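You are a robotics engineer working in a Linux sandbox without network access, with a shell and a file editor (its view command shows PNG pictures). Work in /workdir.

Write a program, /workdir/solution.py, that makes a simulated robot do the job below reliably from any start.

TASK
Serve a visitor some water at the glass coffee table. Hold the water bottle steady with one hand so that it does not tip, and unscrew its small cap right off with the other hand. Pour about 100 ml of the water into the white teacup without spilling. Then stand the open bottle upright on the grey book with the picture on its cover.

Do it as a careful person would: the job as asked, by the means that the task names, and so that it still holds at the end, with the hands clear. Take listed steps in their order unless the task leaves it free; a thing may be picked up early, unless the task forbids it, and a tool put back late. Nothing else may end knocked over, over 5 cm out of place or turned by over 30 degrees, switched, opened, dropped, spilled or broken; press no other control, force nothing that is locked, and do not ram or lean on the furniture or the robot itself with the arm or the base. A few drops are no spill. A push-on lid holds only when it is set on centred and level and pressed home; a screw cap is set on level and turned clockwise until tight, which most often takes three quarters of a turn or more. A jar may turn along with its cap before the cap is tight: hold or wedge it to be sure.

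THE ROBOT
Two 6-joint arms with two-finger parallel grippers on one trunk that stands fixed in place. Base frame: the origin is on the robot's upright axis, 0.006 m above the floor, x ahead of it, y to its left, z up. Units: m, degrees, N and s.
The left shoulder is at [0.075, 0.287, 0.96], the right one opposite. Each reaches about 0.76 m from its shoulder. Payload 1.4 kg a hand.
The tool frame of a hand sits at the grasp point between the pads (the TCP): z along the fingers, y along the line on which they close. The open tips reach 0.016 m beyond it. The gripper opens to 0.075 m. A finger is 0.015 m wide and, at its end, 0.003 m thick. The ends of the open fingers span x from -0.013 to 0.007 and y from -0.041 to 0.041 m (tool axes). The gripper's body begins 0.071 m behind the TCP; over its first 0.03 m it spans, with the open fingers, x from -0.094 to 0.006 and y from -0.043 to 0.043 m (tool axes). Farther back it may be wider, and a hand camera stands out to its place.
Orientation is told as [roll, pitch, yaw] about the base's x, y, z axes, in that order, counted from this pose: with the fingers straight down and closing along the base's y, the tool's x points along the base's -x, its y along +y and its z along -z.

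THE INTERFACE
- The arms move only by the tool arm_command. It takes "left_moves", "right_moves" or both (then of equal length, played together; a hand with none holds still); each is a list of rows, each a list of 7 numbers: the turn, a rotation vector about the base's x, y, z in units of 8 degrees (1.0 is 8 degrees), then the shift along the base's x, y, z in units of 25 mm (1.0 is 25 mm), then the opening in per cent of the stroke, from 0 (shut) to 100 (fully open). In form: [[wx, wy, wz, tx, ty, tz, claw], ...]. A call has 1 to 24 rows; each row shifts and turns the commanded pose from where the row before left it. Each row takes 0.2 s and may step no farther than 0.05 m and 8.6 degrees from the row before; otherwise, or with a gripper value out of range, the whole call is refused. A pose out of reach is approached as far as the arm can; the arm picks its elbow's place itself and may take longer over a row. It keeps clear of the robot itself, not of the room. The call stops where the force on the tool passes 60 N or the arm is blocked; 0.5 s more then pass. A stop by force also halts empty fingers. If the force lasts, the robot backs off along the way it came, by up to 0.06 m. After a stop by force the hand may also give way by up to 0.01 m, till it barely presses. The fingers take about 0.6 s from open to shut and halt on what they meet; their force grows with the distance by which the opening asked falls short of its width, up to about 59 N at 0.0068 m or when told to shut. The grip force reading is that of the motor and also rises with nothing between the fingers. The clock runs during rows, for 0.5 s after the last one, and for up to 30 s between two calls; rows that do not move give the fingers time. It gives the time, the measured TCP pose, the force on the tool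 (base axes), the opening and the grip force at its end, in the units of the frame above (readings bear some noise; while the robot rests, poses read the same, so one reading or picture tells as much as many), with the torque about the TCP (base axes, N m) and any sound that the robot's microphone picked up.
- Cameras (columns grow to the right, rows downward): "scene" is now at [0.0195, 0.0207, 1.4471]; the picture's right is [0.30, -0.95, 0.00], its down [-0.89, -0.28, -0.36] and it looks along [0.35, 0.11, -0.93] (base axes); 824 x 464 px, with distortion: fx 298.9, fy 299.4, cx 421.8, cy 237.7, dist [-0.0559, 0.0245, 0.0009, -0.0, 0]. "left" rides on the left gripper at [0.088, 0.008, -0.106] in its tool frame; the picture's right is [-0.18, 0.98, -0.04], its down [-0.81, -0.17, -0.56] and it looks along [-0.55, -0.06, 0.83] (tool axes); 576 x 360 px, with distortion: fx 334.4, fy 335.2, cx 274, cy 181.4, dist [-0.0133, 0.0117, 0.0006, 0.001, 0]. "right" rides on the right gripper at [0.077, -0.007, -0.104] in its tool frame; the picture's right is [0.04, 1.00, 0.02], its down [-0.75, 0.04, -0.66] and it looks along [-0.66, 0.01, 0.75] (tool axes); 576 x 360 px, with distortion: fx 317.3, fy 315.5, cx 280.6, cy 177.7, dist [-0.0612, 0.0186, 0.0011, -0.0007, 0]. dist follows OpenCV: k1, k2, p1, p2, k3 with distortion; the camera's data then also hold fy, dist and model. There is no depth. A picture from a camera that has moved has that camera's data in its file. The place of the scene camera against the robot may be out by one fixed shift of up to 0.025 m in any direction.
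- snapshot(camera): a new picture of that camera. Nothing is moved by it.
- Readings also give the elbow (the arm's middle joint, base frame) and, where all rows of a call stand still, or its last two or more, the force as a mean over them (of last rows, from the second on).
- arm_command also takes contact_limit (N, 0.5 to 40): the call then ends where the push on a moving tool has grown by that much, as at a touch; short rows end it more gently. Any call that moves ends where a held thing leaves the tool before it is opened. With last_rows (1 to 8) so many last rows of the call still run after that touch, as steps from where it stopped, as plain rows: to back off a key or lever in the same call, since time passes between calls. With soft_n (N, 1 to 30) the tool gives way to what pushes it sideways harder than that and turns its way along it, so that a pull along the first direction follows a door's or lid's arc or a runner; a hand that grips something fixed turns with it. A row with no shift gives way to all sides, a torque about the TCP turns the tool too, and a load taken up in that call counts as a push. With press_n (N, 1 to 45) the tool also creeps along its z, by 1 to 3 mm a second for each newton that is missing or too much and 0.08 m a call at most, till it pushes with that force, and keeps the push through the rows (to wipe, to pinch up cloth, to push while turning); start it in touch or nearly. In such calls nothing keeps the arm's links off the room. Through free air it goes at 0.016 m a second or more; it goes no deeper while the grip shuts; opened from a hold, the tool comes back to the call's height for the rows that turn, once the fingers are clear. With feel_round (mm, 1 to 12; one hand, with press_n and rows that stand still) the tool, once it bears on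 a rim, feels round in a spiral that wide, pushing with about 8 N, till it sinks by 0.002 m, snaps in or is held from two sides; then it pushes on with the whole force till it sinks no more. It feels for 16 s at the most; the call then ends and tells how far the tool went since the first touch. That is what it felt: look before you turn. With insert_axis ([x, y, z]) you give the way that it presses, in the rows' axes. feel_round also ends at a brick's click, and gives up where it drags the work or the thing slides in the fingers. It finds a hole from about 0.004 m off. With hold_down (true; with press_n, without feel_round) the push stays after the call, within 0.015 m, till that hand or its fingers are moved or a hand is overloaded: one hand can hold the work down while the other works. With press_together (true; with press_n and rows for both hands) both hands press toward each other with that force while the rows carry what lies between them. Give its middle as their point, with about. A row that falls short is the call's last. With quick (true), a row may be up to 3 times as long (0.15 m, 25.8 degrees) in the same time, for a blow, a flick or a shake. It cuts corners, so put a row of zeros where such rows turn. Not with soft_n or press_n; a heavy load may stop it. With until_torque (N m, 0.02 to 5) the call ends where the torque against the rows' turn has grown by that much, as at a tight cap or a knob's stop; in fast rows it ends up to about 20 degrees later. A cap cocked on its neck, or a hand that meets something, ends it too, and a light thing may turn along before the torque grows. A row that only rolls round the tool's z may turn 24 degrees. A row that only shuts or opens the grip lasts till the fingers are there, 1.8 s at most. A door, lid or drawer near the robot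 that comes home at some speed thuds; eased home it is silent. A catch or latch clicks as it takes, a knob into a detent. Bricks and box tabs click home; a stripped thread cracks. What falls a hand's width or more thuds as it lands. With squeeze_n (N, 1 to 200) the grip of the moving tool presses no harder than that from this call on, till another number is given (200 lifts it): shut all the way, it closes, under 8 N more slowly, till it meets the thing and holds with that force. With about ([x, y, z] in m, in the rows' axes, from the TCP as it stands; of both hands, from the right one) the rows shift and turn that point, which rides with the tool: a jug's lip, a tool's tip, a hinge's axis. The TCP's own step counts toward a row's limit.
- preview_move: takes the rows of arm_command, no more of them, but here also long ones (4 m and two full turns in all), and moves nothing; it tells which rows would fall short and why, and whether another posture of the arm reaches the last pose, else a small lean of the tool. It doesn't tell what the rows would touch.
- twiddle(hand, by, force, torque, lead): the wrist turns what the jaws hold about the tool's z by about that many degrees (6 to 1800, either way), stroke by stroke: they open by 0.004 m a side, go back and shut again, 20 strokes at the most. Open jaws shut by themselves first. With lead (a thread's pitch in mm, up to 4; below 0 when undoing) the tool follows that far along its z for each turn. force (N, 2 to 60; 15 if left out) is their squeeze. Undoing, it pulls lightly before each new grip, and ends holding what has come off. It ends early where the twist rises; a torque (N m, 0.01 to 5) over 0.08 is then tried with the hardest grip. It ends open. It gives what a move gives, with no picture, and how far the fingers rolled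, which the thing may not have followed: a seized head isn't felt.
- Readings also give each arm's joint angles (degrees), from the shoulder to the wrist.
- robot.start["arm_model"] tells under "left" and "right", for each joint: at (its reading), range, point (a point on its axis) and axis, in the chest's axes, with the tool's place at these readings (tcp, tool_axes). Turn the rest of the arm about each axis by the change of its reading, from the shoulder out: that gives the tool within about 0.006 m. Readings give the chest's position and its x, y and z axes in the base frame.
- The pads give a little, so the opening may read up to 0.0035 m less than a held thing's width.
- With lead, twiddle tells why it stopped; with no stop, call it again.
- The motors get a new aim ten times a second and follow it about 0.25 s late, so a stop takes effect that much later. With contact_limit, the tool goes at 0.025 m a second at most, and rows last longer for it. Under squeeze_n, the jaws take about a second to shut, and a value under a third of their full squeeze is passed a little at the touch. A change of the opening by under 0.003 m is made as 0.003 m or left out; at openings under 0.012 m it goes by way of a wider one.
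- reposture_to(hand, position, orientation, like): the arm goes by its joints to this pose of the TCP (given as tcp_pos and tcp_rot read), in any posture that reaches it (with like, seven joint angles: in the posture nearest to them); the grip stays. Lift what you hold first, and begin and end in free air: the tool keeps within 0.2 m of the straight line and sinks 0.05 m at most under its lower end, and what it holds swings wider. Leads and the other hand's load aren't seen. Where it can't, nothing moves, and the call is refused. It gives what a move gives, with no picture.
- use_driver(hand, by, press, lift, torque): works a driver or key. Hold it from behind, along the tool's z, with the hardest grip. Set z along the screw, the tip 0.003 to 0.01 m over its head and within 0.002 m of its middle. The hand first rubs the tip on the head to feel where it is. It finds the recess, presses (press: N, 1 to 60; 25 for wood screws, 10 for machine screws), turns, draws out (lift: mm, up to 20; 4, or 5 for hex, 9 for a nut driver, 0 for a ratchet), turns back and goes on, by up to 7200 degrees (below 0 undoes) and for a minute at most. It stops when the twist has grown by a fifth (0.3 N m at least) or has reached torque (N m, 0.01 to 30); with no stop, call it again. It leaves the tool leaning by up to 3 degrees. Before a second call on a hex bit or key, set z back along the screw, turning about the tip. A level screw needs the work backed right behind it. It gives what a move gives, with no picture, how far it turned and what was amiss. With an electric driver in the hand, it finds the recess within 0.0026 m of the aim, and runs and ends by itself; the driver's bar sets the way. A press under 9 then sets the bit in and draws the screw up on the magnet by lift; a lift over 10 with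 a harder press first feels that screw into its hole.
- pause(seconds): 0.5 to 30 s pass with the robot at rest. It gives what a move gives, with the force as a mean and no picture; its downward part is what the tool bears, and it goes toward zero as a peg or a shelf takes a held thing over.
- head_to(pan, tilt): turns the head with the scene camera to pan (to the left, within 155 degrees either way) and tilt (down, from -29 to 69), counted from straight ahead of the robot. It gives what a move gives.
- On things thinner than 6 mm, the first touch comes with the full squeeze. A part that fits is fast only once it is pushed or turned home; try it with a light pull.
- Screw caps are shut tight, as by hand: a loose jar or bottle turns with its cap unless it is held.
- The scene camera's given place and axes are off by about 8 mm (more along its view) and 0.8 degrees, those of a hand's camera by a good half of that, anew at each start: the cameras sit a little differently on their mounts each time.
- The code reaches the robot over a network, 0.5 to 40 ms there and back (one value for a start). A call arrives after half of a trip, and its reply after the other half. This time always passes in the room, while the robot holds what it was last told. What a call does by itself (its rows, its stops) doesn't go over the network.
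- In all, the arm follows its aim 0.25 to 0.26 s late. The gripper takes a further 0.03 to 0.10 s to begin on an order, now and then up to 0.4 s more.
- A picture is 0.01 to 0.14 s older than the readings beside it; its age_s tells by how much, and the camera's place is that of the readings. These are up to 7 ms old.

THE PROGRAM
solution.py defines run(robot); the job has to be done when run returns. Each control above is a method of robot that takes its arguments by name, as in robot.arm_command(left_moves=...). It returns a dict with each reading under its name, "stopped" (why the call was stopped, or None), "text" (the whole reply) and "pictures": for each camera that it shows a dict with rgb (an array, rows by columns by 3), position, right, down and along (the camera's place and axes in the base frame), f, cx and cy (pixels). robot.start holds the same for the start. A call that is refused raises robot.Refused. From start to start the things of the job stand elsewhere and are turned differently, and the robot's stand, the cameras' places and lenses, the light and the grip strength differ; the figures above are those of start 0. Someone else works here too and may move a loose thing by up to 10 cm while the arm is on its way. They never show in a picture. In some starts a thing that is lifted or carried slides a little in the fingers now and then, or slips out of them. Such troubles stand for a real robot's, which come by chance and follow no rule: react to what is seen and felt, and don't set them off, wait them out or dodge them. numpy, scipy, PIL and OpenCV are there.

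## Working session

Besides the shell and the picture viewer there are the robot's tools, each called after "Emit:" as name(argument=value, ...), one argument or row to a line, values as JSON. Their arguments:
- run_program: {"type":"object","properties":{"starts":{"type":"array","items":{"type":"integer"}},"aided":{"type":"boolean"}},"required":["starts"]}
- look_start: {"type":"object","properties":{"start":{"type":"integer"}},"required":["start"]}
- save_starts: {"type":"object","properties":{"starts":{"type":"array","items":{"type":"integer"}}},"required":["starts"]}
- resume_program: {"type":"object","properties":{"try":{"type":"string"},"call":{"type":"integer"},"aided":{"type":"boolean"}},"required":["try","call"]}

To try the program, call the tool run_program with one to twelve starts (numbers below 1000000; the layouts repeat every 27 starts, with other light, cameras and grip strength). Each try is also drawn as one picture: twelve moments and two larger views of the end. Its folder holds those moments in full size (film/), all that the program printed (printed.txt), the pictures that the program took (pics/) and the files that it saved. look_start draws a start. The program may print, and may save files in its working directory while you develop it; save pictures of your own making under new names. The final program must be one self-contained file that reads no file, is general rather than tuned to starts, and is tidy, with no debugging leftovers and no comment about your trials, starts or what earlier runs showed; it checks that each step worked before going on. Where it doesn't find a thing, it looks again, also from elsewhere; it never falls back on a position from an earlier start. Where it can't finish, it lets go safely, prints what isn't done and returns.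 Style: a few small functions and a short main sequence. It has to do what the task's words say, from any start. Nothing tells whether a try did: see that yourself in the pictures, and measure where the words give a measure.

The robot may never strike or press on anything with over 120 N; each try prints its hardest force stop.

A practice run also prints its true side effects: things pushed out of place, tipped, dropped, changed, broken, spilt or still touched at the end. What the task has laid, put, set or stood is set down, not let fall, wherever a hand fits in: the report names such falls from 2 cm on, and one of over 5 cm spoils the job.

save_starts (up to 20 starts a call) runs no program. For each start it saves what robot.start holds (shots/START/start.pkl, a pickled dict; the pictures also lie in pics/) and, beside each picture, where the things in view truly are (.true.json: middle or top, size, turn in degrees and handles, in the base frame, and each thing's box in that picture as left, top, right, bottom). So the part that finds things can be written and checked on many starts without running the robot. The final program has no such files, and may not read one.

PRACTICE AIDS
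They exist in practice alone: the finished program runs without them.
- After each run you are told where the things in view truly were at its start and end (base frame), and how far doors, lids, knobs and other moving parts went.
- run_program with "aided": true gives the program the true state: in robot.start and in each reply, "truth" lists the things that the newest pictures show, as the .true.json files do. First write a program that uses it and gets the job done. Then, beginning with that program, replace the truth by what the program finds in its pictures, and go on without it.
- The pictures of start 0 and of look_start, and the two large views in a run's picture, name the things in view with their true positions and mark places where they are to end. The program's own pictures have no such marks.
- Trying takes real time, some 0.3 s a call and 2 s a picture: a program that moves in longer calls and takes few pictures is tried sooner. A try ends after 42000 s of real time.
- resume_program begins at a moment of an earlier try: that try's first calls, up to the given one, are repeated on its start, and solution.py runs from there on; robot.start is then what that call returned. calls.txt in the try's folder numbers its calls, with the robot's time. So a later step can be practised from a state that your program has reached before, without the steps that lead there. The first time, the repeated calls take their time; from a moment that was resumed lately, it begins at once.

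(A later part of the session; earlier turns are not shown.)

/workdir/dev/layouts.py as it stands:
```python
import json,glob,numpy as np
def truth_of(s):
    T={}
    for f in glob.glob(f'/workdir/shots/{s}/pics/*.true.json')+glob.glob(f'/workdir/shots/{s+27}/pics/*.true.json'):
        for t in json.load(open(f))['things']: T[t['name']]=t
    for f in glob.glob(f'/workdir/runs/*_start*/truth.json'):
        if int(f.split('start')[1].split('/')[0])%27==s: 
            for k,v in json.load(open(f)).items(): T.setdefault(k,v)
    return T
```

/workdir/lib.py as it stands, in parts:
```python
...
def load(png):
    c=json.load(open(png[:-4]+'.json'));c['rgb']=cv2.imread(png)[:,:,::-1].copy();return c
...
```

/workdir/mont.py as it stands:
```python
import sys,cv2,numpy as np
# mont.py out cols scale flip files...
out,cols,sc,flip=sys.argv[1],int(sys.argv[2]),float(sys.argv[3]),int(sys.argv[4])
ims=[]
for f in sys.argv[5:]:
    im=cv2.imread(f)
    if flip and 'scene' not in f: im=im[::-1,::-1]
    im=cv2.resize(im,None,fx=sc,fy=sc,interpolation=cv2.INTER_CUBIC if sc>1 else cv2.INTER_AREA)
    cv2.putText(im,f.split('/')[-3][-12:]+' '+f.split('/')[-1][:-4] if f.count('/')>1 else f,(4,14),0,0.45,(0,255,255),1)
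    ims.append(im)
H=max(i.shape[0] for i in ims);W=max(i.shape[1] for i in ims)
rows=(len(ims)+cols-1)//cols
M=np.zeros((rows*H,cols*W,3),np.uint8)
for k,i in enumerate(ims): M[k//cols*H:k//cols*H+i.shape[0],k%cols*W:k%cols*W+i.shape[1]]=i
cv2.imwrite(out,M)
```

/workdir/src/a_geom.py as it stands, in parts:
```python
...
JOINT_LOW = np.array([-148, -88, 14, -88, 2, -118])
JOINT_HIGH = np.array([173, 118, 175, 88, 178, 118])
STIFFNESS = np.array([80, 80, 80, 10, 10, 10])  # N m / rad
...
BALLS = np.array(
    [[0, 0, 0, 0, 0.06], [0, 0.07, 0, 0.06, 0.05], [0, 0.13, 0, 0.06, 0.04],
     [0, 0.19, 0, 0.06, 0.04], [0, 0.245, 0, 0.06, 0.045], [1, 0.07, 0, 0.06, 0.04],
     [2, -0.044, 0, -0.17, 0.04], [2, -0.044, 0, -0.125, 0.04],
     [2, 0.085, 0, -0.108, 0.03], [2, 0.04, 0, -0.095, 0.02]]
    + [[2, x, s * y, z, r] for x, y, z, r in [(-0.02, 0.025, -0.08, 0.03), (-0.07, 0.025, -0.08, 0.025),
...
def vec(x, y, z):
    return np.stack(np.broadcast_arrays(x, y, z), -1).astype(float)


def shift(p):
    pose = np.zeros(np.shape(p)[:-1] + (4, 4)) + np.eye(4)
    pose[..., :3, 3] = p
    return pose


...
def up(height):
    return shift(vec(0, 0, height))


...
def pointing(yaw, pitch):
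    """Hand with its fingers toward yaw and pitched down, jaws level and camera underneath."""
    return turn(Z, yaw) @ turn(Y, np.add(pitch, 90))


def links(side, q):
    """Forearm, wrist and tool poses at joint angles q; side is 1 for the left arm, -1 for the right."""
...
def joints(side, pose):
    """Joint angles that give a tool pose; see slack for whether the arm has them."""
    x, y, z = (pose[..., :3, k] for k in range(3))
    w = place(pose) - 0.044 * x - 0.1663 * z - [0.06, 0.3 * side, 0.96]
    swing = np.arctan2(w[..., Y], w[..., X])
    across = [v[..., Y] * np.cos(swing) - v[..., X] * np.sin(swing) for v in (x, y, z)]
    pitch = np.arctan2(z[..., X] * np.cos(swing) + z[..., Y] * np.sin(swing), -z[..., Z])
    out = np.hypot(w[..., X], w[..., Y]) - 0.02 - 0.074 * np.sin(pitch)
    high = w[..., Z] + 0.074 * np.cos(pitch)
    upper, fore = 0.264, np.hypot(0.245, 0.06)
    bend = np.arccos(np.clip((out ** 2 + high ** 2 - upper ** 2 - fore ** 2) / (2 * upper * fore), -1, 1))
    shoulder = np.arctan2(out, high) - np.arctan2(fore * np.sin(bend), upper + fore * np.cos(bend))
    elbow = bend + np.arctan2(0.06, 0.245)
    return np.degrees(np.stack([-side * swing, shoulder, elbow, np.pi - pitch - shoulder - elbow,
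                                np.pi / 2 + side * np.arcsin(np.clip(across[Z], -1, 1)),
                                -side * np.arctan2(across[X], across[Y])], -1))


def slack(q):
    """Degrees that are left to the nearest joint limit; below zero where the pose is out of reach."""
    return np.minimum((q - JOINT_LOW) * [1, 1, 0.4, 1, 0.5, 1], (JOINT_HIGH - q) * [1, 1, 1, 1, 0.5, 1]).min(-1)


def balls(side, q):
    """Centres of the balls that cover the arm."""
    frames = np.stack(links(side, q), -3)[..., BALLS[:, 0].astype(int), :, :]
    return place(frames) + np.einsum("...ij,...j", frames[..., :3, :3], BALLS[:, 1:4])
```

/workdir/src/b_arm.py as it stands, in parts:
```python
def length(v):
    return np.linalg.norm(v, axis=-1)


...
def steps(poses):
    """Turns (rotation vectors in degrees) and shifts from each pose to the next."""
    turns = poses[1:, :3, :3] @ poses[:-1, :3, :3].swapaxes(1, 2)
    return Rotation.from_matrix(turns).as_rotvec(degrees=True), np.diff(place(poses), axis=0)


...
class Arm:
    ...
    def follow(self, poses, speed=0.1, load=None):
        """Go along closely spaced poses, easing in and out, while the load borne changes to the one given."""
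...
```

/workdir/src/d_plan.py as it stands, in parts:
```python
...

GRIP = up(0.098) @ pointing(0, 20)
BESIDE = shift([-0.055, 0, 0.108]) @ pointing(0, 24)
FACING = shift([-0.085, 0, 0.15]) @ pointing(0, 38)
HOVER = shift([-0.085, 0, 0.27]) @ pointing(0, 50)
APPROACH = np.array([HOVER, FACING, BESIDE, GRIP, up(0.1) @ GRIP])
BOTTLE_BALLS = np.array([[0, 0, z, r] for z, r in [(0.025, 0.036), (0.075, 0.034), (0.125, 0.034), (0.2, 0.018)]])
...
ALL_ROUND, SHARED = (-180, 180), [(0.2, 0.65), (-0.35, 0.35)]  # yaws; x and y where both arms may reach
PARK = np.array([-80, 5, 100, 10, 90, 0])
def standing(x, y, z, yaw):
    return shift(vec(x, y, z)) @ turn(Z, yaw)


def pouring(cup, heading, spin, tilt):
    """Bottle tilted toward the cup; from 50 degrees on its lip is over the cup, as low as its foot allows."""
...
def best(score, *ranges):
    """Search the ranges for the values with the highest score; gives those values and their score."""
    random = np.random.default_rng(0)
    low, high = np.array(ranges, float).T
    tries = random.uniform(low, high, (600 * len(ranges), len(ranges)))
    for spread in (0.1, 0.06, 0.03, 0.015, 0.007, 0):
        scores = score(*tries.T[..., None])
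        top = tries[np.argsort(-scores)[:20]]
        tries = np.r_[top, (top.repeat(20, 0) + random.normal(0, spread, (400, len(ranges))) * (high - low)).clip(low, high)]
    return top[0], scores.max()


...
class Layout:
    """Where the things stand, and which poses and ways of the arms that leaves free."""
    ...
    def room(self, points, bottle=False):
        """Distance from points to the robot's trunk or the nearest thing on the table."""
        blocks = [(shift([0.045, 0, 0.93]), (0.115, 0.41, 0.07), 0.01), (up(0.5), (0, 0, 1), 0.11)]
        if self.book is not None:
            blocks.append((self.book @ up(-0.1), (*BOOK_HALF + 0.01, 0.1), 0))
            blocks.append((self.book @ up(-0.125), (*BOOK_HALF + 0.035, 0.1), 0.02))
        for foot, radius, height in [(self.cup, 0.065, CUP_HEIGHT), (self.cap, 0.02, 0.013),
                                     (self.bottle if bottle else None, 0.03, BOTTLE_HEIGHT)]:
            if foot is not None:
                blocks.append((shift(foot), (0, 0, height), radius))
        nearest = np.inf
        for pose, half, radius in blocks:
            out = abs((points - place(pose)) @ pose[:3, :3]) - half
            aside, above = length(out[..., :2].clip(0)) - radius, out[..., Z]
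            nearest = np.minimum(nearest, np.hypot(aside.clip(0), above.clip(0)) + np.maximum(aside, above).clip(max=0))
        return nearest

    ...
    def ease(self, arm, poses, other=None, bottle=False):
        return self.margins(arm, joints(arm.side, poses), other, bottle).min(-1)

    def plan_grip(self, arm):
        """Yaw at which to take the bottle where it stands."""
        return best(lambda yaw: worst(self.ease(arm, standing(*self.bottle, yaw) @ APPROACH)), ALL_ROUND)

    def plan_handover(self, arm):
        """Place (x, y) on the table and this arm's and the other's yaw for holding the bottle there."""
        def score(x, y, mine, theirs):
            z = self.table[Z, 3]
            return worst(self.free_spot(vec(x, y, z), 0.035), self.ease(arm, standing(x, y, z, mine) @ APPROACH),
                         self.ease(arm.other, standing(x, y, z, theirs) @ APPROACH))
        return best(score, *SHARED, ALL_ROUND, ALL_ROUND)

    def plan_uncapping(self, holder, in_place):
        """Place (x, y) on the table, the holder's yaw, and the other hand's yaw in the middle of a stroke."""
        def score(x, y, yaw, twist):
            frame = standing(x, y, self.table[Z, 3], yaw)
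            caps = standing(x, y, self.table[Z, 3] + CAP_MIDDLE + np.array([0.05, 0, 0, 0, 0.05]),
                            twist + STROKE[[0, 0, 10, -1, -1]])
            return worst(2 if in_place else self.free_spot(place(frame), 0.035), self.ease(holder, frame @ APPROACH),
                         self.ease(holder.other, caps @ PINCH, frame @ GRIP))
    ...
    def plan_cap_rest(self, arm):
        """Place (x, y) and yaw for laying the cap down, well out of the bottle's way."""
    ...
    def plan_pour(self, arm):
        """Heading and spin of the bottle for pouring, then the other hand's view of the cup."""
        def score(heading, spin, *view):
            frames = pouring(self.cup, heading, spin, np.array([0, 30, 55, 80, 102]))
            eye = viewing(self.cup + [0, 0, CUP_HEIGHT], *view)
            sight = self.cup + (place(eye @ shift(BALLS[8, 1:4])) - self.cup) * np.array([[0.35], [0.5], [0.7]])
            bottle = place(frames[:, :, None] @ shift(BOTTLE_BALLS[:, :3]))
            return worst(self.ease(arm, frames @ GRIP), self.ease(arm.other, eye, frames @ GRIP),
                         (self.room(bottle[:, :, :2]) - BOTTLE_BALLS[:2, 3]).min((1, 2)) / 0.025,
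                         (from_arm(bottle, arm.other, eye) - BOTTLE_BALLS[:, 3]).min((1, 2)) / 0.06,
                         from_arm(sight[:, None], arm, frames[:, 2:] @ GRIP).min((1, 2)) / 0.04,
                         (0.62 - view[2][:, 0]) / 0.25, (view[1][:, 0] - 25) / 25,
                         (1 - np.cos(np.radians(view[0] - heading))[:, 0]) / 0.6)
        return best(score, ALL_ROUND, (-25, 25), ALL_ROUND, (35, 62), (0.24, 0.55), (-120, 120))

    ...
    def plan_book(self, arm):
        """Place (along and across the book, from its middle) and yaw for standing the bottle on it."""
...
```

```bash
cd /workdir && python - <<'E'
s=open('src/a_geom.py').read()
s=s.replace('''    bend = np.arccos(np.clip((out ** 2 + high ** 2 - upper ** 2 - fore ** 2) / (2 * upper * fore), -1, 1))
''','''    stretch = (out ** 2 + high ** 2 - upper ** 2 - fore ** 2) / (2 * upper * fore)
    bend = np.arccos(np.clip(stretch, -1, 1)) - np.maximum(stretch - 1, 0)
''')
open('src/a_geom.py','w').write(s)
E
cat > t4.py <<'E'
exec(open('lib.py').read())
class A: pass
L,R=A(),A(); L.side,R.side,L.other,R.other,L.name,R.name=1,-1,R,L,'L','R'
N='elb f1 f2 f3 J4 J5m J6a J6b cam stalk bl bl bu bu fm fm tip tip'.split()
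D=pickle.load(open('dev/layouts.pkl','rb'))
def why(w,a,P):
    q=joints(a.side,P); c=balls(a.side,q); gp=w.room(c)-BALLS[:,4]; i=slack(q).argmin(); k=np.unravel_index(gp.argmin(),gp.shape)
    return f"slack {slack(q).round(0)} q {q[i].round(0)} gap {gp.min()*1000:.0f} pose{k[0]} {N[k[1]]} {c[k].round(2)}"
for s,a in ((2,R),(0,R),(1,L),(21,L),(15,R),(15,L)):
    w=Layout(); w.__dict__.update(D[s]); print(s,a.name,w.bottle)
    Ys=np.arange(-180,180,10); e=w.ease(a,standing(*w.bottle,Ys[:,None])@APPROACH)
    for i in sorted(np.argsort(-e)[:6]): print('  ',Ys[i],e[i].round(2),why(w,a,standing(*w.bottle,Ys[i])@APPROACH))
E
python t4.py; python - <<'E'
import pickle
d=pickle.load(open('/workdir/shots/0/start.pkl','rb'))
print([j['range'] for j in d['arm_model']['left']['joints']] if 'joints' in d['arm_model']['left'] else d['arm_model']['left'])
E
```

```text
2 R [ 0.286 -0.32   0.406]
   -60 -1.29 slack [ 17.   1. -10.   9.   9.] q [ 48.  96. 108.  10. 151. 128.] gap -1 pose0 J4 [ 0.21 -0.18  0.91]
   -50 -0.79 slack [15. 12.  4. 10. 10.] q [ 50.  97. 118. -14. 154. 114.] gap -31 pose0 J4 [ 0.18 -0.2   0.91]
   -40 -2.04 slack [  7.  18.  11. -10. -17.] q [  31.   99.  145. -105.  153.   45.] gap -55 pose0 J4 [ 0.15 -0.23  0.9 ]
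   30 -2.01 slack [  7.  18.  11.  -9. -17.] q [ -41.   99.  145. -105.   27.  -45.] gap -55 pose0 J4 [ 0.14 -0.39  0.9 ]
   40 -1.08 slack [15. 12.  4. 10. 10.] q [ -60.   97.  118.  -13.   26. -114.] gap -43 pose0 J4 [ 0.16 -0.42  0.91]
   50 -1.3 slack [ 17.   1. -10.   9.   9.] q [ -58.   96.  108.   10.   29. -128.] gap -24 pose2 cam [ 0.17 -0.46  0.48]
0 R [ 0.359 -0.099  0.407]
   0 -0.96 slack [27. 21.  3. -4. -7.] q [ 52.  87. 129. -95. 138.  24.] gap -37 pose2 elb [ 0.19 -0.06  0.9 ]
   70 -0.75 slack [27. 21.  8. -1. -3.] q [ 15.  86. 128. -91.  40. -26.] gap -30 pose3 cam [ 0.31 -0.22  0.46]
   80 -0.75 slack [25. 19. 13. 14. 14.] q [  3.  95. 110. -52.  27. -60.] gap -30 pose3 cam [ 0.34 -0.23  0.46]
   90 -0.75 slack [24. 18. 11. 10. 10.] q [ 11.  99.  98. -45.  23. -60.] gap -30 pose3 cam [ 0.36 -0.23  0.46]
   100 -0.75 slack [24. 16. 10.  9.  9.] q [ 11.  98.  86.  -6.  20. -88.] gap -30 pose3 cam [ 0.38 -0.23  0.46]
   110 -1.08 slack [13.  3. -8.  3.  3.] q [   4.  102.   62.   48.   29. -126.] gap -24 pose3 cam [ 0.4  -0.22  0.46]
1 L [0.441 0.131 0.404]
   -60 0.24 slack [28. 23. 14.  9.  7.] q [  9.  84. 117. -81.  43. -23.] gap 10 pose3 cam [0.38 0.24 0.46]
   10 0.15 slack [29. 24. 10.  7.  4.] q [ 39.  84. 118. -84. 135.  21.] gap 24 pose2 elb [0.25 0.1  0.91]
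   20 0.35 slack [26. 20. 15. 14. 16.] q [ 41. 104.  91. -68. 145.  32.] gap 14 pose1 elb [0.24 0.09 1.01]
   30 0.21 slack [25. 18. 12. 12. 12.] q [ 50.  94.  92. -27. 154.  68.] gap 8 pose1 elb [0.24 0.08 1.01]
   40 0.18 slack [24. 18. 11.  9.  9.] q [ 44. 101.  76. -13. 159.  72.] gap 7 pose1 elb [0.24 0.08 1.  ]
   50 0.07 slack [20. 11.  4.  9.  9.] q [ 50. 107.  46.  49. 154. 114.] gap 3 pose2 elb [0.23 0.09 0.88]
21 L [0.598 0.086 0.407]
   -60 -0.67 slack [29. 24. 13. -0. 21.] q [ 11. 118.  36. -36.  45. -21.] gap -27 pose3 cam [0.53 0.2  0.46]
   -20 -0.36 slack [37. 34. 15.  5. 24.] q [ 22. 113.  56. -59.  92.   1.] gap -14 pose3 cam [0.48 0.13 0.46]
   -10 0.17 slack [36. 33. 15.  5. 25.] q [ 25. 113.  55. -57. 104.   5.] gap 7 pose3 cam [0.47 0.11 0.46]
   0 0.1 slack [34. 31. 15.  4. 27.] q [ 28. 114.  51. -53. 116.  10.] gap 30 pose3 cam [0.47 0.09 0.46]
   10 -0.09 slack [31. 27. 14.  2. 25.] q [ 31. 116.  44. -44. 128.  16.] gap 52 pose3 elb [0.28 0.17 0.84]
   20 -0.55 slack [28. 23. 13. -2. 20.] q [ 33. 120.  30. -30. 139.  24.] gap 43 pose3 elb [0.27 0.17 0.83]
15 R [ 0.577 -0.043  0.411]
   0 0.19 slack [33. 29. 16.  5. 27.] q [ 34. 113.  51. -50. 122.  13.] gap 47 pose3 elb [ 0.28 -0.15  0.86]
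   10 0.3 slack [35. 33. 16.  6. 27.] q [ 32. 112.  56. -57. 110.   8.] gap 50 pose3 tip [ 0.59 -0.08  0.51]
   20 0.35 slack [37. 34. 16.  7. 24.] q [ 29. 111.  58. -60.  98.   3.] gap 49 pose3 tip [ 0.59 -0.08  0.51]
   30 0.36 slack [37. 33. 16.  7. 24.] q [ 25. 111.  59. -60.  86.  -2.] gap 49 pose3 tip [ 0.6  -0.07  0.51]
   40 0.32 slack [36. 33. 16.  6. 26.] q [ 22. 112.  57. -58.  73.  -6.] gap 48 pose3 tip [ 0.61 -0.07  0.51]
   50 0.23 slack [34. 31. 16.  5. 27.] q [ 19. 113.  53. -52.  61. -12.] gap 28 pose3 cam [ 0.49 -0.14  0.47]
15 L [ 0.577 -0.043  0.411]
   -60 -1.45 slack [ 27.  25.  11. -12.  20.] q [ 26. 130.  11. -27.  59. -13.] gap 40 pose2 cam [0.48 0.12 0.49]
   -50 -0.93 slack [30. 28. 13. -6. 22.] q [ 29. 124.  24. -37.  70.  -8.] gap 50 pose3 elb [0.27 0.19 0.81]
   -40 -0.61 slack [31. 29. 13. -3. 23.] q [ 32. 121.  32. -43.  82.  -3.] gap 46 pose3 elb [0.27 0.17 0.82]
   -30 -0.58 slack [31. 29. 13. -3. 23.] q [ 35. 121.  33. -43.  94.   2.] gap 40 pose3 elb [0.26 0.16 0.82]
   -20 -0.78 slack [30. 28. 13. -5. 22.] q [ 37. 123.  28. -39. 106.   6.] gap 33 pose3 elb [0.25 0.15 0.82]
   -10 -1.43 slack [ 28.  26.  12. -11.  21.] q [ 40. 129.  12. -29. 118.  11.] gap 30 pose2 elb [0.26 0.11 0.89]
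{'at': [39.26, 37.9, 0.0, 93.31, 48.66, 90.28, 39.06], 'range': [[-148.0, 173.0], [-88.0, 118.0], [0.0, 0.0], [2.0, 175.0], [-88.0, 88.0], [2.0, 178.0], [-118.0, 118.0]], 'point': [[0.06, 0.3, -0.0409], [0.0755, 0.2873, 0.0], [0.0755, 0.2873, 0.0], [0.201, 0.1847, 0.2083], [0.3743, 0.043, 0.0921], [0.4051, 0.0179, 0.0182], [0.3747, 0.043, -0.0172]], 'axis': [[0.0, 0.0, -1.0], [0.6329, 0.7743, 0.0], [0.0, 0.0, 0.0], [0.6329, 0.7743, 0.0], [0.6329, 0.7743, 0.0], [0.7743, -0.6329, 0.0024], [-0.0049, -0.0022, 1.0]], 'slides': [False, False, False, False, False, False, False], 'tcp': [0.3313, 0.0434, -0.1484], 'tool_axes': [[-1.0, 0.0036, -0.0049], [0.0036, 1.0, 0.0022], [0.0049, 0.0022, -1.0]]}
```

```bash
cd /workdir && cat dev/e7.py; head -c 1500 runs/012_start24/printed.txt; ls runs/012_start24; python mont.py v/a.png 2 1 0 runs/014_start24/film/$(ls runs/014_start24/film | head -1) runs/009_start16/film/$(ls runs/009_start16/film | sed -n 7p)
```

```text
import re
def M(p,R):
    m=np.eye(4);m[:3,:3]=R;m[:3,3]=p;return m
def run(robot):
    b = Bot(robot); rng=np.random.default_rng(0); T=0.47; out=[]
    b.swing("left", [0.33, 0.05, T + 0.13], toolR(-100, 20)); b.grip("left", 78)
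    b.swing("right", [0.3, -0.25, T + 0.33], toolR(30, 75)); print(extra(b.last))
    for W,RL in [([0.33,0.0,T+.1],toolR(-103,20)),([0.45,0.0,T+.1],toolR(-80,20)),([0.42,0.03,T+.1],toolR(15,20)),([0.36,0.05,T+.1],toolR(-20,95))]:
        b.swing("left", W, RL); print("LEFT", extra(b.last)); ql=ik("left",*b.cmd["left"]); n=0
        while n<30:
            P=np.array(W)+[0,0,0.119]; R=toolR(rng.uniform(-40,130),rng.uniform(50,90))
            d=rng.normal(size=3)*[.5,.5,.3]+[0,-.7,.8]; d/=np.linalg.norm(d)
            ps=[P+d*(0.14-0.008*k) for k in range(24)]
            if min(margin(ik("right",p,R)) for p in ps)<3: continue
            n+=1; p0,R_=b.cmd["right"]
            row=[*map(float, Ro.from_matrix(R @ R_.T).as_rotvec(degrees=True) / 8), *map(float, (ps[0] - p0) / 0.025), 65]
            r=robot.preview_move(right_moves=[row]+[[0,0,0,*map(float,-d*0.008/0.025),65]]*23)
            out.append((ql,[ik("right",p,R) for p in ps],r["text"]))
    pickle.dump(out,open("coll.pkl","wb"))
["right joints allow a turn about the tool's z of: [150.0, -100.0]"]
LEFT ["left joints allow a turn about the tool's z of: [60.0, -180.0]"]
LEFT ["left joints allow a turn about the tool's z of: [90.0, -150.0]"]
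LEFT ["left joints allow a turn about the tool's z of: [110.0, -70.0]"]
LEFT ["left joints allow a turn about the tool's z of: [140.0, -100.0]"]
calls.txt
coll.pkl
film
film.png
pics
printed.txt
solution.py
```

View /workdir/v/a.png

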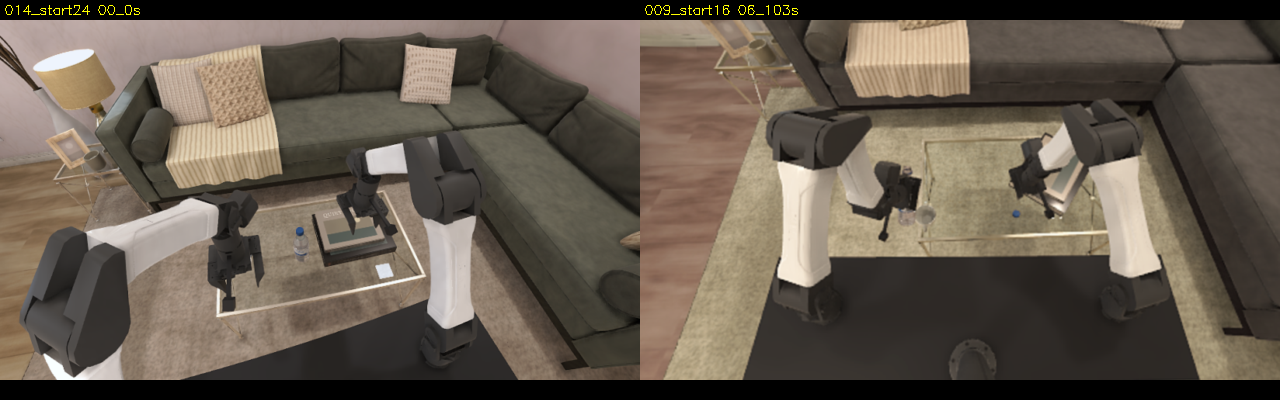

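```bash
cd /workdir && cat > dev/e10.py <<'E'
import pickle
def run(robot):
    L,a=Arm(robot,"left",1),Arm(robot,"right",-1); L.other,a.other=a,L
    def swing(a,q): a.follow(links(a.side,np.linspace(joints(a.side,a.goal),q,40))[2],0.2)
    swing(L,PARK); rng=np.random.default_rng(0); out=[]
    swing(a,joints(-1,shift([0.4,-0.3,0.72])@pointing(0,60)))
    def gap(q):
        c=balls(-1,q); o=abs(c-[0.045,0,0.885])-[0.115,0.41,0.008]
        return np.minimum(length(o.clip(0)),length(c[...,:2])-0.05)-BALLS[:,4]
    while len(out)<70:
        R=pointing(rng.uniform(-100,130),rng.uniform(20,100)); z=rng.uniform(0.5,0.72); y=rng.uniform(-0.6,0.2)
        P=shift(vec(np.arange(0.5,0.0,-0.008),y,z))@R; q=joints(-1,P); g=gap(q).min(-1)
        k=np.argmax(g<-0.01)
        if k<14 or slack(q[k-14:k+1]).min()<2: continue
        P=P[k-14:k+1]
        rows=[[*map(float,w/8),*map(float,d/0.025),100] for w,d in zip(*steps(np.array([a.aim,*P])))]
        out.append((q[k-14:k+1],gap(q[k-14:k+1]),robot.preview_move(right_moves=rows)["text"]))
    pickle.dump(out,open("coll.pkl","wb"))
    swing(a,joints(-1,shift([0.36,-0.1,0.75])@pointing(140,70))); robot.snapshot(camera="right")
E
cat src/a_geom.py src/b_arm.py src/d_plan.py dev/e10.py > solution.py
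```

```text
(no output)
```

Emit:
run_program(
  starts=[24],
  aided=true,
)

```text
start 24: the program ran to its end; ended at 13 s after 75 calls; force stops 0; side effects: none; picture: runs/015_start24/film.png
truly, at the start (base frame, m): water bottle middle [0.597, -0.136, 0.515], turned -134.0 degrees; teacup middle [0.626, 0.117, 0.44], turned -49.0 degrees; grey design book middle [0.654, -0.378, 0.463], turned -95.0 degrees; lid middle [0.597, -0.136, 0.619], turned -134.0 degrees; grey design book cover middle [0.656, -0.378, 0.474], turned to -0.0 degrees (shut 0.0, open 175.0); black photo book cover middle [0.637, -0.392, 0.449], turned to -0.0 degrees (shut 0.0, open 175.0); black photo book middle [0.635, -0.392, 0.43], turned -95.0 degrees
truly, at the end (base frame, m): water bottle middle [0.597, -0.136, 0.515], turned -134.0 degrees; teacup middle [0.626, 0.117, 0.44], turned -49.0 degrees; grey design book middle [0.654, -0.378, 0.463], turned -95.0 degrees
truly, parts that move: grey design book cover turns from 0 (shut) to 175 (open) degrees: -0 at the start, -0 to -0 on the way, -0 at the end; black photo book cover turns from 0 (shut) to 175 (open) degrees: -0 at the start, -0 to -0 on the way, -0 at the end
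```

```bash
cd /workdir && python - <<'E'
exec(open('lib.py').read())
import re
N='elb f1 f2 f3 J4 J5m J6a J6b cam stalk bl bl bu bu fm fm tip tip'.split()
o=pickle.load(open('runs/015_start24/coll.pkl','rb'))
print(o[0][2][:600]);print(o[1][2][:600])
E
```

```text
right hand would fall short: row 14, 15 (row 14: the arm would meet the robot's body; short by 0.011 m and 0.0 degrees; no clear posture reaches the last pose from here; it does with the tool turned by [-10.0, 11.0, -1.0] degrees about the base axes)
every row is in reach
```

```bash
cd /workdir && python - <<'E'
exec(open('lib.py').read())
import re
N='elb f1 f2 f3 J4 J5m J6a J6b cam stalk bl bl bu bu fm fm tip tip'.split()
o=pickle.load(open('runs/015_start24/coll.pkl','rb')); R={}
for q,g,t in o:
    m=re.search(r'short: rows? (\d+)',t); k=int(m[1])-1 if m else 14
    i=g[k].argmin(); c=balls(-1,q[k])[i]
    R.setdefault(N[i],[]).append(f"{'' if m else 'free'}{'' if 'body' in t or not m else '?'}{g[k,i]*1000:.0f}@{c[2]:.2f}"+('!' if k==0 else ''))
for k,v in R.items(): print(k,sorted(v,key=lambda s:s.split('@')[1]))
E
python mont.py v/a.png 1 1 1 runs/015_start24/pics/07*right.png
```

```text
J4 ['27@0.82', '18@0.83', '22@0.83', '20@0.83', '8@0.84', '8@0.84', '12@0.84', '3@0.85', '6@0.85', '6@0.85', '3@0.86', '-2@0.86', '-4@0.87', '-5@0.87', '-1@0.87', '1@0.87', '-4@0.88', '-11@0.88', '-3@0.88', '-7@0.88', '-6@0.88', '-10@0.88', '-10@0.88', '-5@0.89', '-13@0.89', 'free-11@0.90', '-14@0.90', '-7@0.90', 'free-11@0.90', '54@0.91', 'free-11@0.91', 'free-10@0.91', '-5@0.92', '28@0.93', '22@0.94']
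J6a ['-7@0.86', 'free-11@0.88', '1@0.88', '9@0.88', '19@0.89', '-1@0.89']
cam ['56@0.79', '27@0.82', '33@0.82!', '19@0.83']
f3 ['51@0.82', '45@0.83', '26@0.84', '6@0.86', '25@0.86', '23@0.87', '2@0.87', '25@0.87', '2@0.87', '8@0.90', '4@0.91']
f1 ['12@0.85', '-7@0.86', '0@0.91', '1@0.92']
f2 ['13@0.86', '17@0.86', '5@0.87', '6@0.87', '35@0.87', '-3@0.87', '-1@0.90', '-10@0.90', '2@0.90']
bu ['50@0.82']
```

View /workdir/v/a.png

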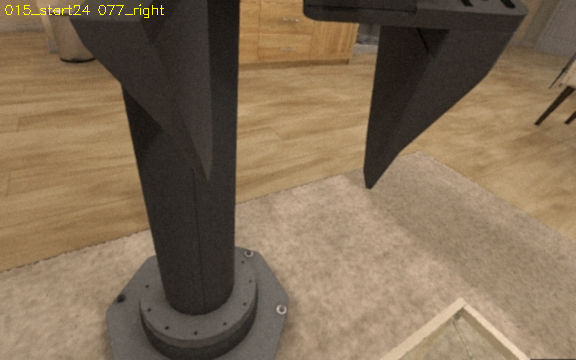

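```bash
cd /workdir && python - <<'E'
exec(open('lib.py').read())
import re
N='elb f1 f2 f3 J4 J5m J6a J6b cam stalk bl bl bu bu fm fm tip tip'.split()
o=pickle.load(open('runs/015_start24/coll.pkl','rb'))
for q,g,t in o:
    m=re.search(r'short: rows? (\d+)',t); k=int(m[1])-1 if m else 14
    i=g[k].argmin(); c=balls(-1,q[k])
    if g[k,i]>0.015: j=length(c[:,:2]).argmin(); print(N[i],round(g[k,i]*1000),c[i].round(2),q[k].round(0),N[j],c[j].round(2),re.search(r': (the [^;]*)',t)[1][14:])
E
```

```text
cam 33 [ 0.17 -0.33  0.82] [ -1.  32. 143.   6.  90. -13.] tip [ 0.24 -0.28  0.7 ] meet the robot's body
f3 26 [ 0.22 -0.09  0.84] [ 53.  73. 129. -21.  89.  63.] cam [ 0.07 -0.09  0.66] meet the robot's body
cam 19 [ 0.17 -0.28  0.83] [ 29.  35. 140.  15.  92. -14.] fm [ 0.21 -0.19  0.74] meet the robot's body
J6a 19 [ 0.22 -0.32  0.89] [ -7.  22. 162.  -2.  70. -96.] bu [ 0.2  -0.27  0.81] meet the robot's body
cam 27 [ 0.17 -0.06  0.82] [62. 53. 97. 37. 89.  8.] cam [ 0.17 -0.06  0.82] meet the robot's body
f3 51 [ 0.23 -0.19  0.82] [ 33.  80. 140. -63.  91.   3.] fm [ 0.23 -0.14  0.58] meet the robot's body
J4 28 [ 0.22 -0.06  0.93] [ 56.  39. 131. -15.  68. -40.] fm [0.19 0.   0.73] meet the robot's body
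f2 35 [ 0.23 -0.09  0.87] [ 50.  79. 129. -34.  94.  33.] cam [ 0.09 -0.16  0.62] meet the robot's body
J4 54 [ 0.26 -0.27  0.91] [  9.  40. 151.  -9.  84.  67.] cam [ 0.18 -0.15  0.79] meet the robot's body
J4 18 [ 0.2  -0.37  0.83] [-28.  69. 151. -42.  93.  57.] cam [ 0.19 -0.25  0.69] meet the robot's body
f3 23 [ 0.22 -0.12  0.87] [ 48.  66. 137. -72.  44. -32.] tip [0.18 0.03 0.65] meet the robot's body
J4 22 [0.21 0.08 0.94] [ 68.  53.  96.  -3.  75. -21.] elb [ 0.14 -0.08  1.12] meet the robot's body
cam 56 [ 0.18 -0.25  0.79] [ 20.  31. 145.  -6.  91.   4.] cam [ 0.18 -0.25  0.79] meet the robot's body
f3 25 [ 0.22 -0.15  0.87] [ 43.  68. 142. -61. 109.  28.] cam [ 0.16 -0.15  0.63] meet the robot's body
f3 45 [ 0.23 -0.18  0.83] [ 35.  77. 140. -55.  72. -43.] fm [ 0.19 -0.15  0.58] meet the robot's body
J4 22 [ 0.21 -0.2   0.83] [ 35.  66. 147. -35.  86. -61.] bu [ 0.18 -0.17  0.67] meet the robot's body
bu 50 [0.21 0.08 0.82] [ 60.  47. 103.  20.  68. -63.] elb [ 0.17 -0.12  1.14] meet the robot's body
f2 17 [ 0.22 -0.06  0.86] [ 57.  80. 121. -55. 125.  40.] cam [ 0.17 -0.06  0.56] meet the robot's body
J4 27 [ 0.2  -0.37  0.82] [-26.  71. 149. -49.  69. -68.] fm [ 0.2  -0.33  0.61] meet the robot's body
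J4 20 [ 0.21 -0.22  0.83] [ 29.  67. 149. -54.  48. -64.] tip [ 0.17 -0.13  0.61] meet the robot's body
f3 25 [ 0.22 -0.16  0.86] [ 40.  69. 144. -45.  55. -69.] tip [ 0.15 -0.12  0.58] meet the robot's body
```

```bash
cd /workdir && python - <<'E'
s=open('src/a_geom.py').read()
s=s.replace("[173, 118, 175, 88, 178, 118]","[173, 118, 142, 88, 178, 118]")
s=s.replace("(q - JOINT_LOW) * [1, 1, 0.4, 1, 0.5, 1], (JOINT_HIGH - q) * [1, 1, 1, 1, 0.5, 1]","(q - JOINT_LOW) * [1, 1, 0.5, 0.7, 0.5, 1], (JOINT_HIGH - q) * [1, 2, 1, 1, 0.5, 1]")
open('src/a_geom.py','w').write(s)
s=open('src/d_plan.py').read()
s=s.replace("(shift([0.045, 0, 0.93]), (0.115, 0.41, 0.07), 0.01), (up(0.5), (0, 0, 1), 0.11)","(shift([0.045, 0, 0.85]), (0.11, 0.41, 0.03), 0), (up(0.5), (0, 0, 1), 0.09)")
s=s.replace("up(0.1) @ GRIP]","up(0.04) @ GRIP]").replace("GRIP = up(0.098)","GRIP = up(0.1)").replace("0.108]) @ pointing(0, 24)","0.11]) @ pointing(0, 24)")
s=s.replace("ALL_ROUND, (-25, 25), ALL_ROUND","ALL_ROUND, (-60, 60), ALL_ROUND")
s=s.replace("(0.62 - view[2][:, 0]) / 0.25,","1.5 - abs(spin[:, 0]) / 60, (0.62 - view[2][:, 0]) / 0.25,")
s=s.replace("HOVER = shift([-0.085, 0, 0.27])","HOVER = shift([-0.085, 0, 0.255])")
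s=s.replace('''    tries = random.uniform(low, high, (600 * len(ranges), len(ranges)))
    for spread in (0.1, 0.06, 0.03, 0.015, 0.007, 0):
        scores = score(*tries.T[..., None])
        top = tries[np.argsort(-scores)[:20]]
        tries = np.r_[top, (top.repeat(20, 0) + random.normal(0, spread, (400, len(ranges))) * (high - low)).clip(low, high)]
    return top[0], scores.max()
''','''    tries = random.uniform(low, high, (120, 5 * len(ranges), len(ranges)))
    for keep, spread in [(80, 0.1), (60, 0.07), (40, 0.05), (30, 0.03), (20, 0.02), (10, 0.01), (5, 0.005), (1, 0)]:
        scores = score(*np.vstack(tries).T[..., None]).reshape(len(tries), -1)
        top = tries[np.arange(len(tries)), scores.argmax(1)][np.argsort(-scores.max(1))[:keep], None]
        tries = np.hstack([top, top + random.normal(0, spread, (keep, 15, len(ranges))) * (high - low)]).clip(low, high)
    return top[0, 0], scores.max()
''')
open('src/d_plan.py','w').write(s)
E
cat > t3.py <<'E'
exec(open('lib.py').read())
class A: pass
L,R=A(),A(); L.side,R.side,L.other,R.other,L.name,R.name=1,-1,R,L,'L','R'
f=lambda r:f"{r[1]:.2f}"
g=lambda r:f"{r[1]:.2f}["+' '.join(f"{x:.2f}" if abs(x)<1 else f"{x:.0f}" for x in r[0])+']'
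for s,d in pickle.load(open('dev/layouts.pkl','rb')).items():
    w=Layout(); w.__dict__.update(d); t0=time.time()
    P={a:w.plan_pour(a) for a in (L,R)}; U={a:w.plan_uncapping(a,False) for a in (L,R)}; h=max(P,key=lambda a:min(P[a][1],U[a][1]+0.3))
    print(s,'pour',h.name,g(P[h]),f(P[h.other]),'grip',f(w.plan_grip(h)),f(w.plan_grip(h.other)),'unc',f(w.plan_uncapping(h,True)),g(u:=U[h]),'book',f(w.plan_book(h)),f(w.plan_book(h.other)),'ho',f(w.plan_handover(h)),end=' ')
    w.bottle=vec(*u[0][:2],w.bottle[2]); h.goal=standing(*w.bottle,u[0][2])@GRIP
    print('cap',f(w.plan_cap_rest(h.other)),round(time.time()-t0))
E
python t3.py
```

```text
0 pour L -1.17[-89 40 68 51 0.51 -17] -1.35 grip 1.02 -0.08 unc 0.97 0.98[0.45 -0.04 -98 65] book -0.64 0.66 ho 1.05 cap 1.05 7
1 pour L 1.02[-55 19 60 53 0.34 105] -5.70 grip 1.01 0.58 unc -1.14 0.59[0.43 0.06 -71 43] book 0.81 1.01 ho 0.68 cap 1.04 7
2 pour R 1.02[97 -19 -82 49 0.37 -41] 1.04 grip -1.43 -3.78 unc -3.40 0.25[0.40 -0.12 71 -52] book 0.40 -3.83 ho 0.24 cap -0.26 7
3 pour L 0.96[-33 7 47 49 0.39 89] -9.31 grip 1.02 -5.28 unc -5.53 0.88[0.43 0.07 -86 59] book 0.97 1.01 ho 0.83 cap 1.06 7
4 pour L 0.84[-101 38 80 51 0.42 56] 0.42 grip 1.02 -4.84 unc -4.32 0.92[0.48 -0.01 -94 33] book -2.20 1.01 ho 1.04 cap 1.02 7
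5 pour L 0.69[-86 30 64 43 0.32 84] -3.07 grip 1.01 0.70 unc 0.97 0.97[0.48 0.00 -92 22] book 0.33 0.66 ho 1.05 cap 1.03 7
6 pour L 0.69[-44 14 79 52 0.43 118] -7.38 grip 0.91 -6.30 unc -6.40 0.25[0.41 -0.16 -67 50] book 1.01 1.01 ho 0.35 cap 0.57 7
7 pour L 0.96[-67 0.98 74 48 0.32 66] 0.89 grip 0.50 1.02 unc -1.13 0.54[0.48 -0.10 -45 82] book -2.75 1.01 ho 0.93 cap 1.06 7
8 pour R 0.94[120 -29 -52 48 0.36 2] 1.04 grip 0.94 0.56 unc -1.67 0.87[0.44 -0.06 84 -27] book 1.01 -7.75 ho 0.93 cap 0.24 7
9 pour R 0.97[116 -27 -96 56 0.38 -20] 1.01 grip 0.79 0.13 unc -0.22 0.70[0.43 -0.07 76 -37] book 1.01 -6.23 ho 0.68 cap 0.52 6
10 pour L 0.77[-97 41 50 45 0.35 56] -0.19 grip 0.98 -2.89 unc -2.61 0.87[0.45 -0.06 -102 67] book -0.16 1.01 ho 1.05 cap 1.02 7
11 pour L 0.93[-49 24 90 47 0.39 -64] -7.48 grip 1.02 -0.08 unc -1.71 0.88[0.35 -0.05 -102 9] book 0.76 1.01 ho 0.88 cap 0.69 7
12 pour L 0.92[-58 30 45 47 0.40 82] -8.31 grip 1.02 0.42 unc -1.88 0.96[0.44 0.00 -94 68] book -0.81 1.01 ho 1.05 cap 0.87 7
13 pour L 1.00[-43 15 89 49 0.36 -74] -7.89 grip 0.91 0.13 unc -1.76 0.53[0.41 0.10 -79 35] book 0.85 1.01 ho 0.93 cap 0.73 6
14 pour R 0.95[101 -28 -79 48 0.32 -64] 0.90 grip 0.38 -5.27 unc -4.99 0.94[0.47 0.01 94 -69] book 1.01 -8.48 ho 1.04 cap 0.01 6
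15 pour L 1.04[-57 15 84 51 0.35 -76] -5.28 grip -0.80 1.01 unc -1.21 0.75[0.48 -0.06 -89 25] book -4.65 1.01 ho 1.05 cap 1.05 6
16 pour L 0.98[-78 26 63 49 0.28 109] -1.74 grip 0.87 1.02 unc 0.58 0.58[0.49 -0.07 -44 82] book -6.19 1.01 ho 1.05 cap 1.04 6
17 pour R 0.97[75 -25 -55 48 0.37 -120] -6.42 grip 1.02 0.22 unc -1.88 0.85[0.43 -0.08 86 -54] book 1.01 0.75 ho 0.40 cap 0.52 6
18 pour L 1.03[-89 23 63 57 0.33 118] -1.96 grip -0.88 1.02 unc -0.75 0.77[0.43 0.02 -86 28] book -3.97 1.01 ho 1.04 cap 1.00 6
19 pour L 1.00[-63 15 53 49 0.30 81] -2.93 grip 0.71 0.32 unc 0.62 0.93[0.33 -0.09 -111 3] book 0.60 1.01 ho 1.01 cap 1.07 6
20 pour L 0.87[-83 32 62 55 0.41 99] -1.90 grip 1.02 1.00 unc -0.85 0.88[0.35 -0.11 -112 46] book -1.37 1.01 ho 1.04 cap 0.65 6
21 pour L 1.00[-72 24 70 49 0.34 120] -3.16 grip 0.63 -3.79 unc -3.39 0.71[0.40 -0.09 -112 45] book -2.46 1.01 ho 1.05 cap 0.98 5
22 pour L 0.70[-128 27 95 53 0.38 50] 0.69 grip 1.01 0.85 unc 0.63 0.97[0.46 -0.02 -95 68] book -0.17 1.00 ho 1.05 cap 1.07 6
23 pour L 1.03[-97 21 48 59 0.37 56] 1.05 grip -3.12 1.01 unc -2.85 0.60[0.51 -0.02 -77 39] book -9.35 1.01 ho 0.80 cap 1.08 6
24 pour L 0.34[-99 44 44 37 0.40 -10] -4.80 grip -4.52 1.02 unc -4.21 0.82[0.49 -0.00 -87 24] book -6.10 1.01 ho 1.04 cap 0.82 7
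25 pour R 0.90[105 -33 -96 58 0.38 -45] 0.89 grip 0.64 -2.76 unc -2.74 0.95[0.48 0.00 92 -70] book 1.01 -8.72 ho 1.05 cap 0.53 6
26 pour L 0.93[-88 30 34 50 0.33 78] -5.31 grip 1.02 1.02 unc -1.07 0.96[0.47 0.01 -91 22] book -2.62 1.01 ho 1.05 cap 1.06 7
```

```bash
cd /workdir && cat > t5.py <<'E'
exec(open('t4.py').read().split('for s,a in')[0])
w=Layout()
H,S=np.meshgrid(np.arange(-180,180,6),np.arange(-120,121,6),indexing='ij'); H=H.reshape(-1,1);S=S.reshape(-1,1)
for az in (-15,-45):
  for r in (0.17,0.2,0.23,0.26,0.3,0.35,0.4,0.5,0.55,0.58,0.6,0.62,0.65,0.68):
    w.cup=np.array([0.06+r*np.cos(np.radians(az)),0.3+r*np.sin(np.radians(az)),0.41]); o=''
    for tl in ([0,30,55,80,100],[30,55,80,100],[40,55,80,95]):
        P=pouring(w.cup,H,S,np.array(tl))@GRIP
        e=w.ease(L,P); i=e.argmax(); o+=f"{e[i]:.2f} h{H[i,0]} s{S[i,0]} | "
    print(az,r,o,why(w,L,P[i]))
E
python t5.py
```

```text
-15 0.17 -2.34 h-66 s72 | 0.09 h18 s-66 | 0.69 h-18 s-48 |  slack [10. 17. 31. 32.] q [ -47.   88.  132.   -2.   58. -106.] gap 27 pose2 fm [0.14 0.33 0.48]
-15 0.2 -1.48 h-90 s42 | 0.49 h-12 s-54 | 0.89 h-48 s-30 |  slack [12. 17. 34. 41.] q [ -32.   79.  130.   -2.   62. -105.] gap 36 pose2 fm [0.22 0.36 0.5 ]
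-15 0.23 -0.74 h-84 s36 | 0.75 h-30 s-42 | 0.96 h-60 s-24 |  slack [13. 22. 38. 40.] q [ -25.   76.  124.    3.   62. -105.] gap 39 pose2 fm [0.27 0.35 0.5 ]
-15 0.26 -0.14 h-96 s36 | 0.91 h-54 s-24 | 1.15 h-72 s-6 |  slack [14. 17. 30. 35.] q [-20.  73. 128. -13.  61. -98.] gap 47 pose2 fm [0.32 0.35 0.52]
-15 0.3 0.61 h-96 s36 | 1.26 h-78 s0 | 1.26 h48 s0 |  slack [20. 22. 35. 33.] q [ 45.  72. 122. -12. 120.  94.] gap 50 pose2 fm [0.25 0.17 0.52]
-15 0.35 0.73 h-90 s42 | 1.26 h-78 s0 | 1.26 h30 s0 |  slack [16. 24. 40. 35.] q [ 39.  73. 126. -30. 118.  66.] gap 50 pose2 fm [0.33 0.12 0.52]
-15 0.4 0.94 h-72 s24 | 1.26 h-84 s0 | 1.26 h-84 s0 |  slack [26. 33. 32. 29.] q [ -7.  77.  94.  10.  60. -92.] gap 50 pose2 fm [0.48 0.31 0.52]
-15 0.5 0.96 h-72 s24 | 1.11 h66 s-12 | 1.11 h-90 s12 |  slack [28. 27. 18. 15.] q [ 14. 104.  43.  28. 117. -76.] gap 45 pose2 fm [0.5  0.28 0.51]
-15 0.55 0.89 h-90 s30 | 0.89 h-90 s30 | 0.89 h-90 s30 |  slack [30. 27. 17. 15.] q [ 15. 106.  44.   6. 121. -77.] gap 36 pose2 fm [0.55 0.26 0.5 ]
-15 0.58 0.70 h-96 s42 | 0.70 h-96 s42 | 0.75 h-90 s42 |  slack [29. 25. 12. 11.] q [ 16. 113.  37.  -6. 124. -80.] gap 30 pose2 fm [0.58 0.25 0.49]
-15 0.6 -1.50 h-90 s36 | -1.50 h-90 s36 | -1.41 h-90 s36 |  slack [ 22.  17. -11. -11.] q [ 12. 124.   9.  15. 108. -74.] gap 39 pose1 tip [0.61 0.24 0.5 ]
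-15 0.62 -2.07 h-96 s36 | -2.07 h-96 s36 | -1.98 h-90 s36 |  slack [ 16.   9. -17. -17.] q [ 16. 126.  -1.  24. 123. -79.] gap 39 pose1 tip [0.63 0.24 0.5 ]
-15 0.65 -2.99 h-96 s36 | -2.99 h-96 s36 | -2.91 h-90 s42 |  slack [  7.  -3. -26. -26.] q [ 16. 131.  -9.  21. 124. -80.] gap 43 pose1 tip [0.65 0.23 0.5 ]
-15 0.68 -3.96 h-96 s42 | -3.96 h-96 s42 | -3.89 h-90 s42 |  slack [ -5. -12. -36. -36.] q [ 16. 136. -22.  29. 124. -80.] gap 53 pose3 elb [0.26 0.24 0.77]
-45 0.17 -2.34 h6 s-72 | 0.09 h-12 s-66 | 0.69 h-48 s-48 |  slack [10. 17. 31. 32.] q [ -17.   88.  132.   -2.   58. -106.] gap 27 pose2 fm [0.15 0.28 0.48]
-45 0.2 -1.48 h-120 s42 | 0.49 h-42 s-54 | 0.89 h-78 s-30 |  slack [12. 17. 34. 41.] q [  -2.   79.  130.   -2.   62. -105.] gap 36 pose2 fm [0.23 0.27 0.5 ]
-45 0.23 -0.74 h-114 s36 | 0.75 h-60 s-42 | 0.96 h-90 s-24 |  slack [13. 22. 38. 40.] q [   5.   76.  124.    3.   62. -105.] gap 39 pose2 fm [0.27 0.24 0.5 ]
-45 0.26 -0.14 h-126 s36 | 0.91 h-84 s-24 | 1.15 h-102 s-6 |  slack [14. 17. 30. 35.] q [ 10.  73. 128. -13.  61. -98.] gap 47 pose2 fm [0.31 0.21 0.52]
-45 0.3 0.61 h-126 s36 | 1.26 h-108 s0 | 1.26 h-108 s0 |  slack [20. 22. 35. 33.] q [ 15.  72. 122. -12.  60. -94.] gap 50 pose2 fm [0.34 0.18 0.52]
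-45 0.35 0.73 h-120 s42 | 1.26 h-102 s0 | 1.26 h-90 s0 |  slack [16. 24. 40. 35.] q [ 21.  73. 126. -30.  62. -66.] gap 50 pose2 fm [0.35 0.16 0.52]
-45 0.4 0.94 h-102 s24 | 1.26 h-102 s0 | 1.26 h-102 s0 |  slack [29. 37. 33. 28.] q [ 43.  93.  71.  30. 111. -56.] gap 50 pose2 fm [0.33 0.13 0.52]
-45 0.5 0.93 h-108 s24 | 1.04 h-120 s18 | 1.11 h-120 s12 |  slack [28. 27. 18. 15.] q [ 44. 104.  43.  28. 117. -76.] gap 45 pose2 fm [0.43 0.06 0.51]
-45 0.55 0.82 h-126 s36 | 0.89 h-138 s30 | 0.89 h-138 s30 |  slack [16. 17. 13. 16.] q [ 39. 109.  39.   2.  97. -93.] gap 36 pose2 fm [0.49 0.01 0.5 ]
-45 0.58 0.70 h-126 s42 | 0.70 h-126 s42 | 0.71 h-120 s42 |  slack [29. 25. 12. 11.] q [ 46. 113.  37.  -6. 124. -80.] gap 29 pose3 elb [0.24 0.11 0.86]
-45 0.6 -1.50 h-120 s36 | -1.50 h-120 s36 | -1.41 h-120 s36 |  slack [ 22.  17. -11. -11.] q [ 42. 124.   9.  15. 108. -74.] gap 13 pose3 elb [0.23 0.13 0.81]
-45 0.62 -2.07 h-126 s36 | -2.07 h-126 s36 | -1.98 h-120 s36 |  slack [ 16.   9. -17. -17.] q [ 46. 126.  -1.  24. 123. -79.] gap 10 pose3 elb [0.22 0.13 0.8 ]
-45 0.65 -2.99 h36 s-36 | -2.99 h36 s-36 | -2.91 h-120 s42 |  slack [  7.  -3. -26. -26.] q [ 46. 131.  -9.  21. 124. -80.] gap 7 pose3 elb [0.21 0.14 0.79]
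-45 0.68 -3.96 h-126 s42 | -3.96 h-126 s42 | -3.89 h-120 s42 |  slack [ -5. -12. -36. -36.] q [ 46. 136. -22.  29. 124. -80.] gap 9 pose3 elb [0.2  0.15 0.77]
```

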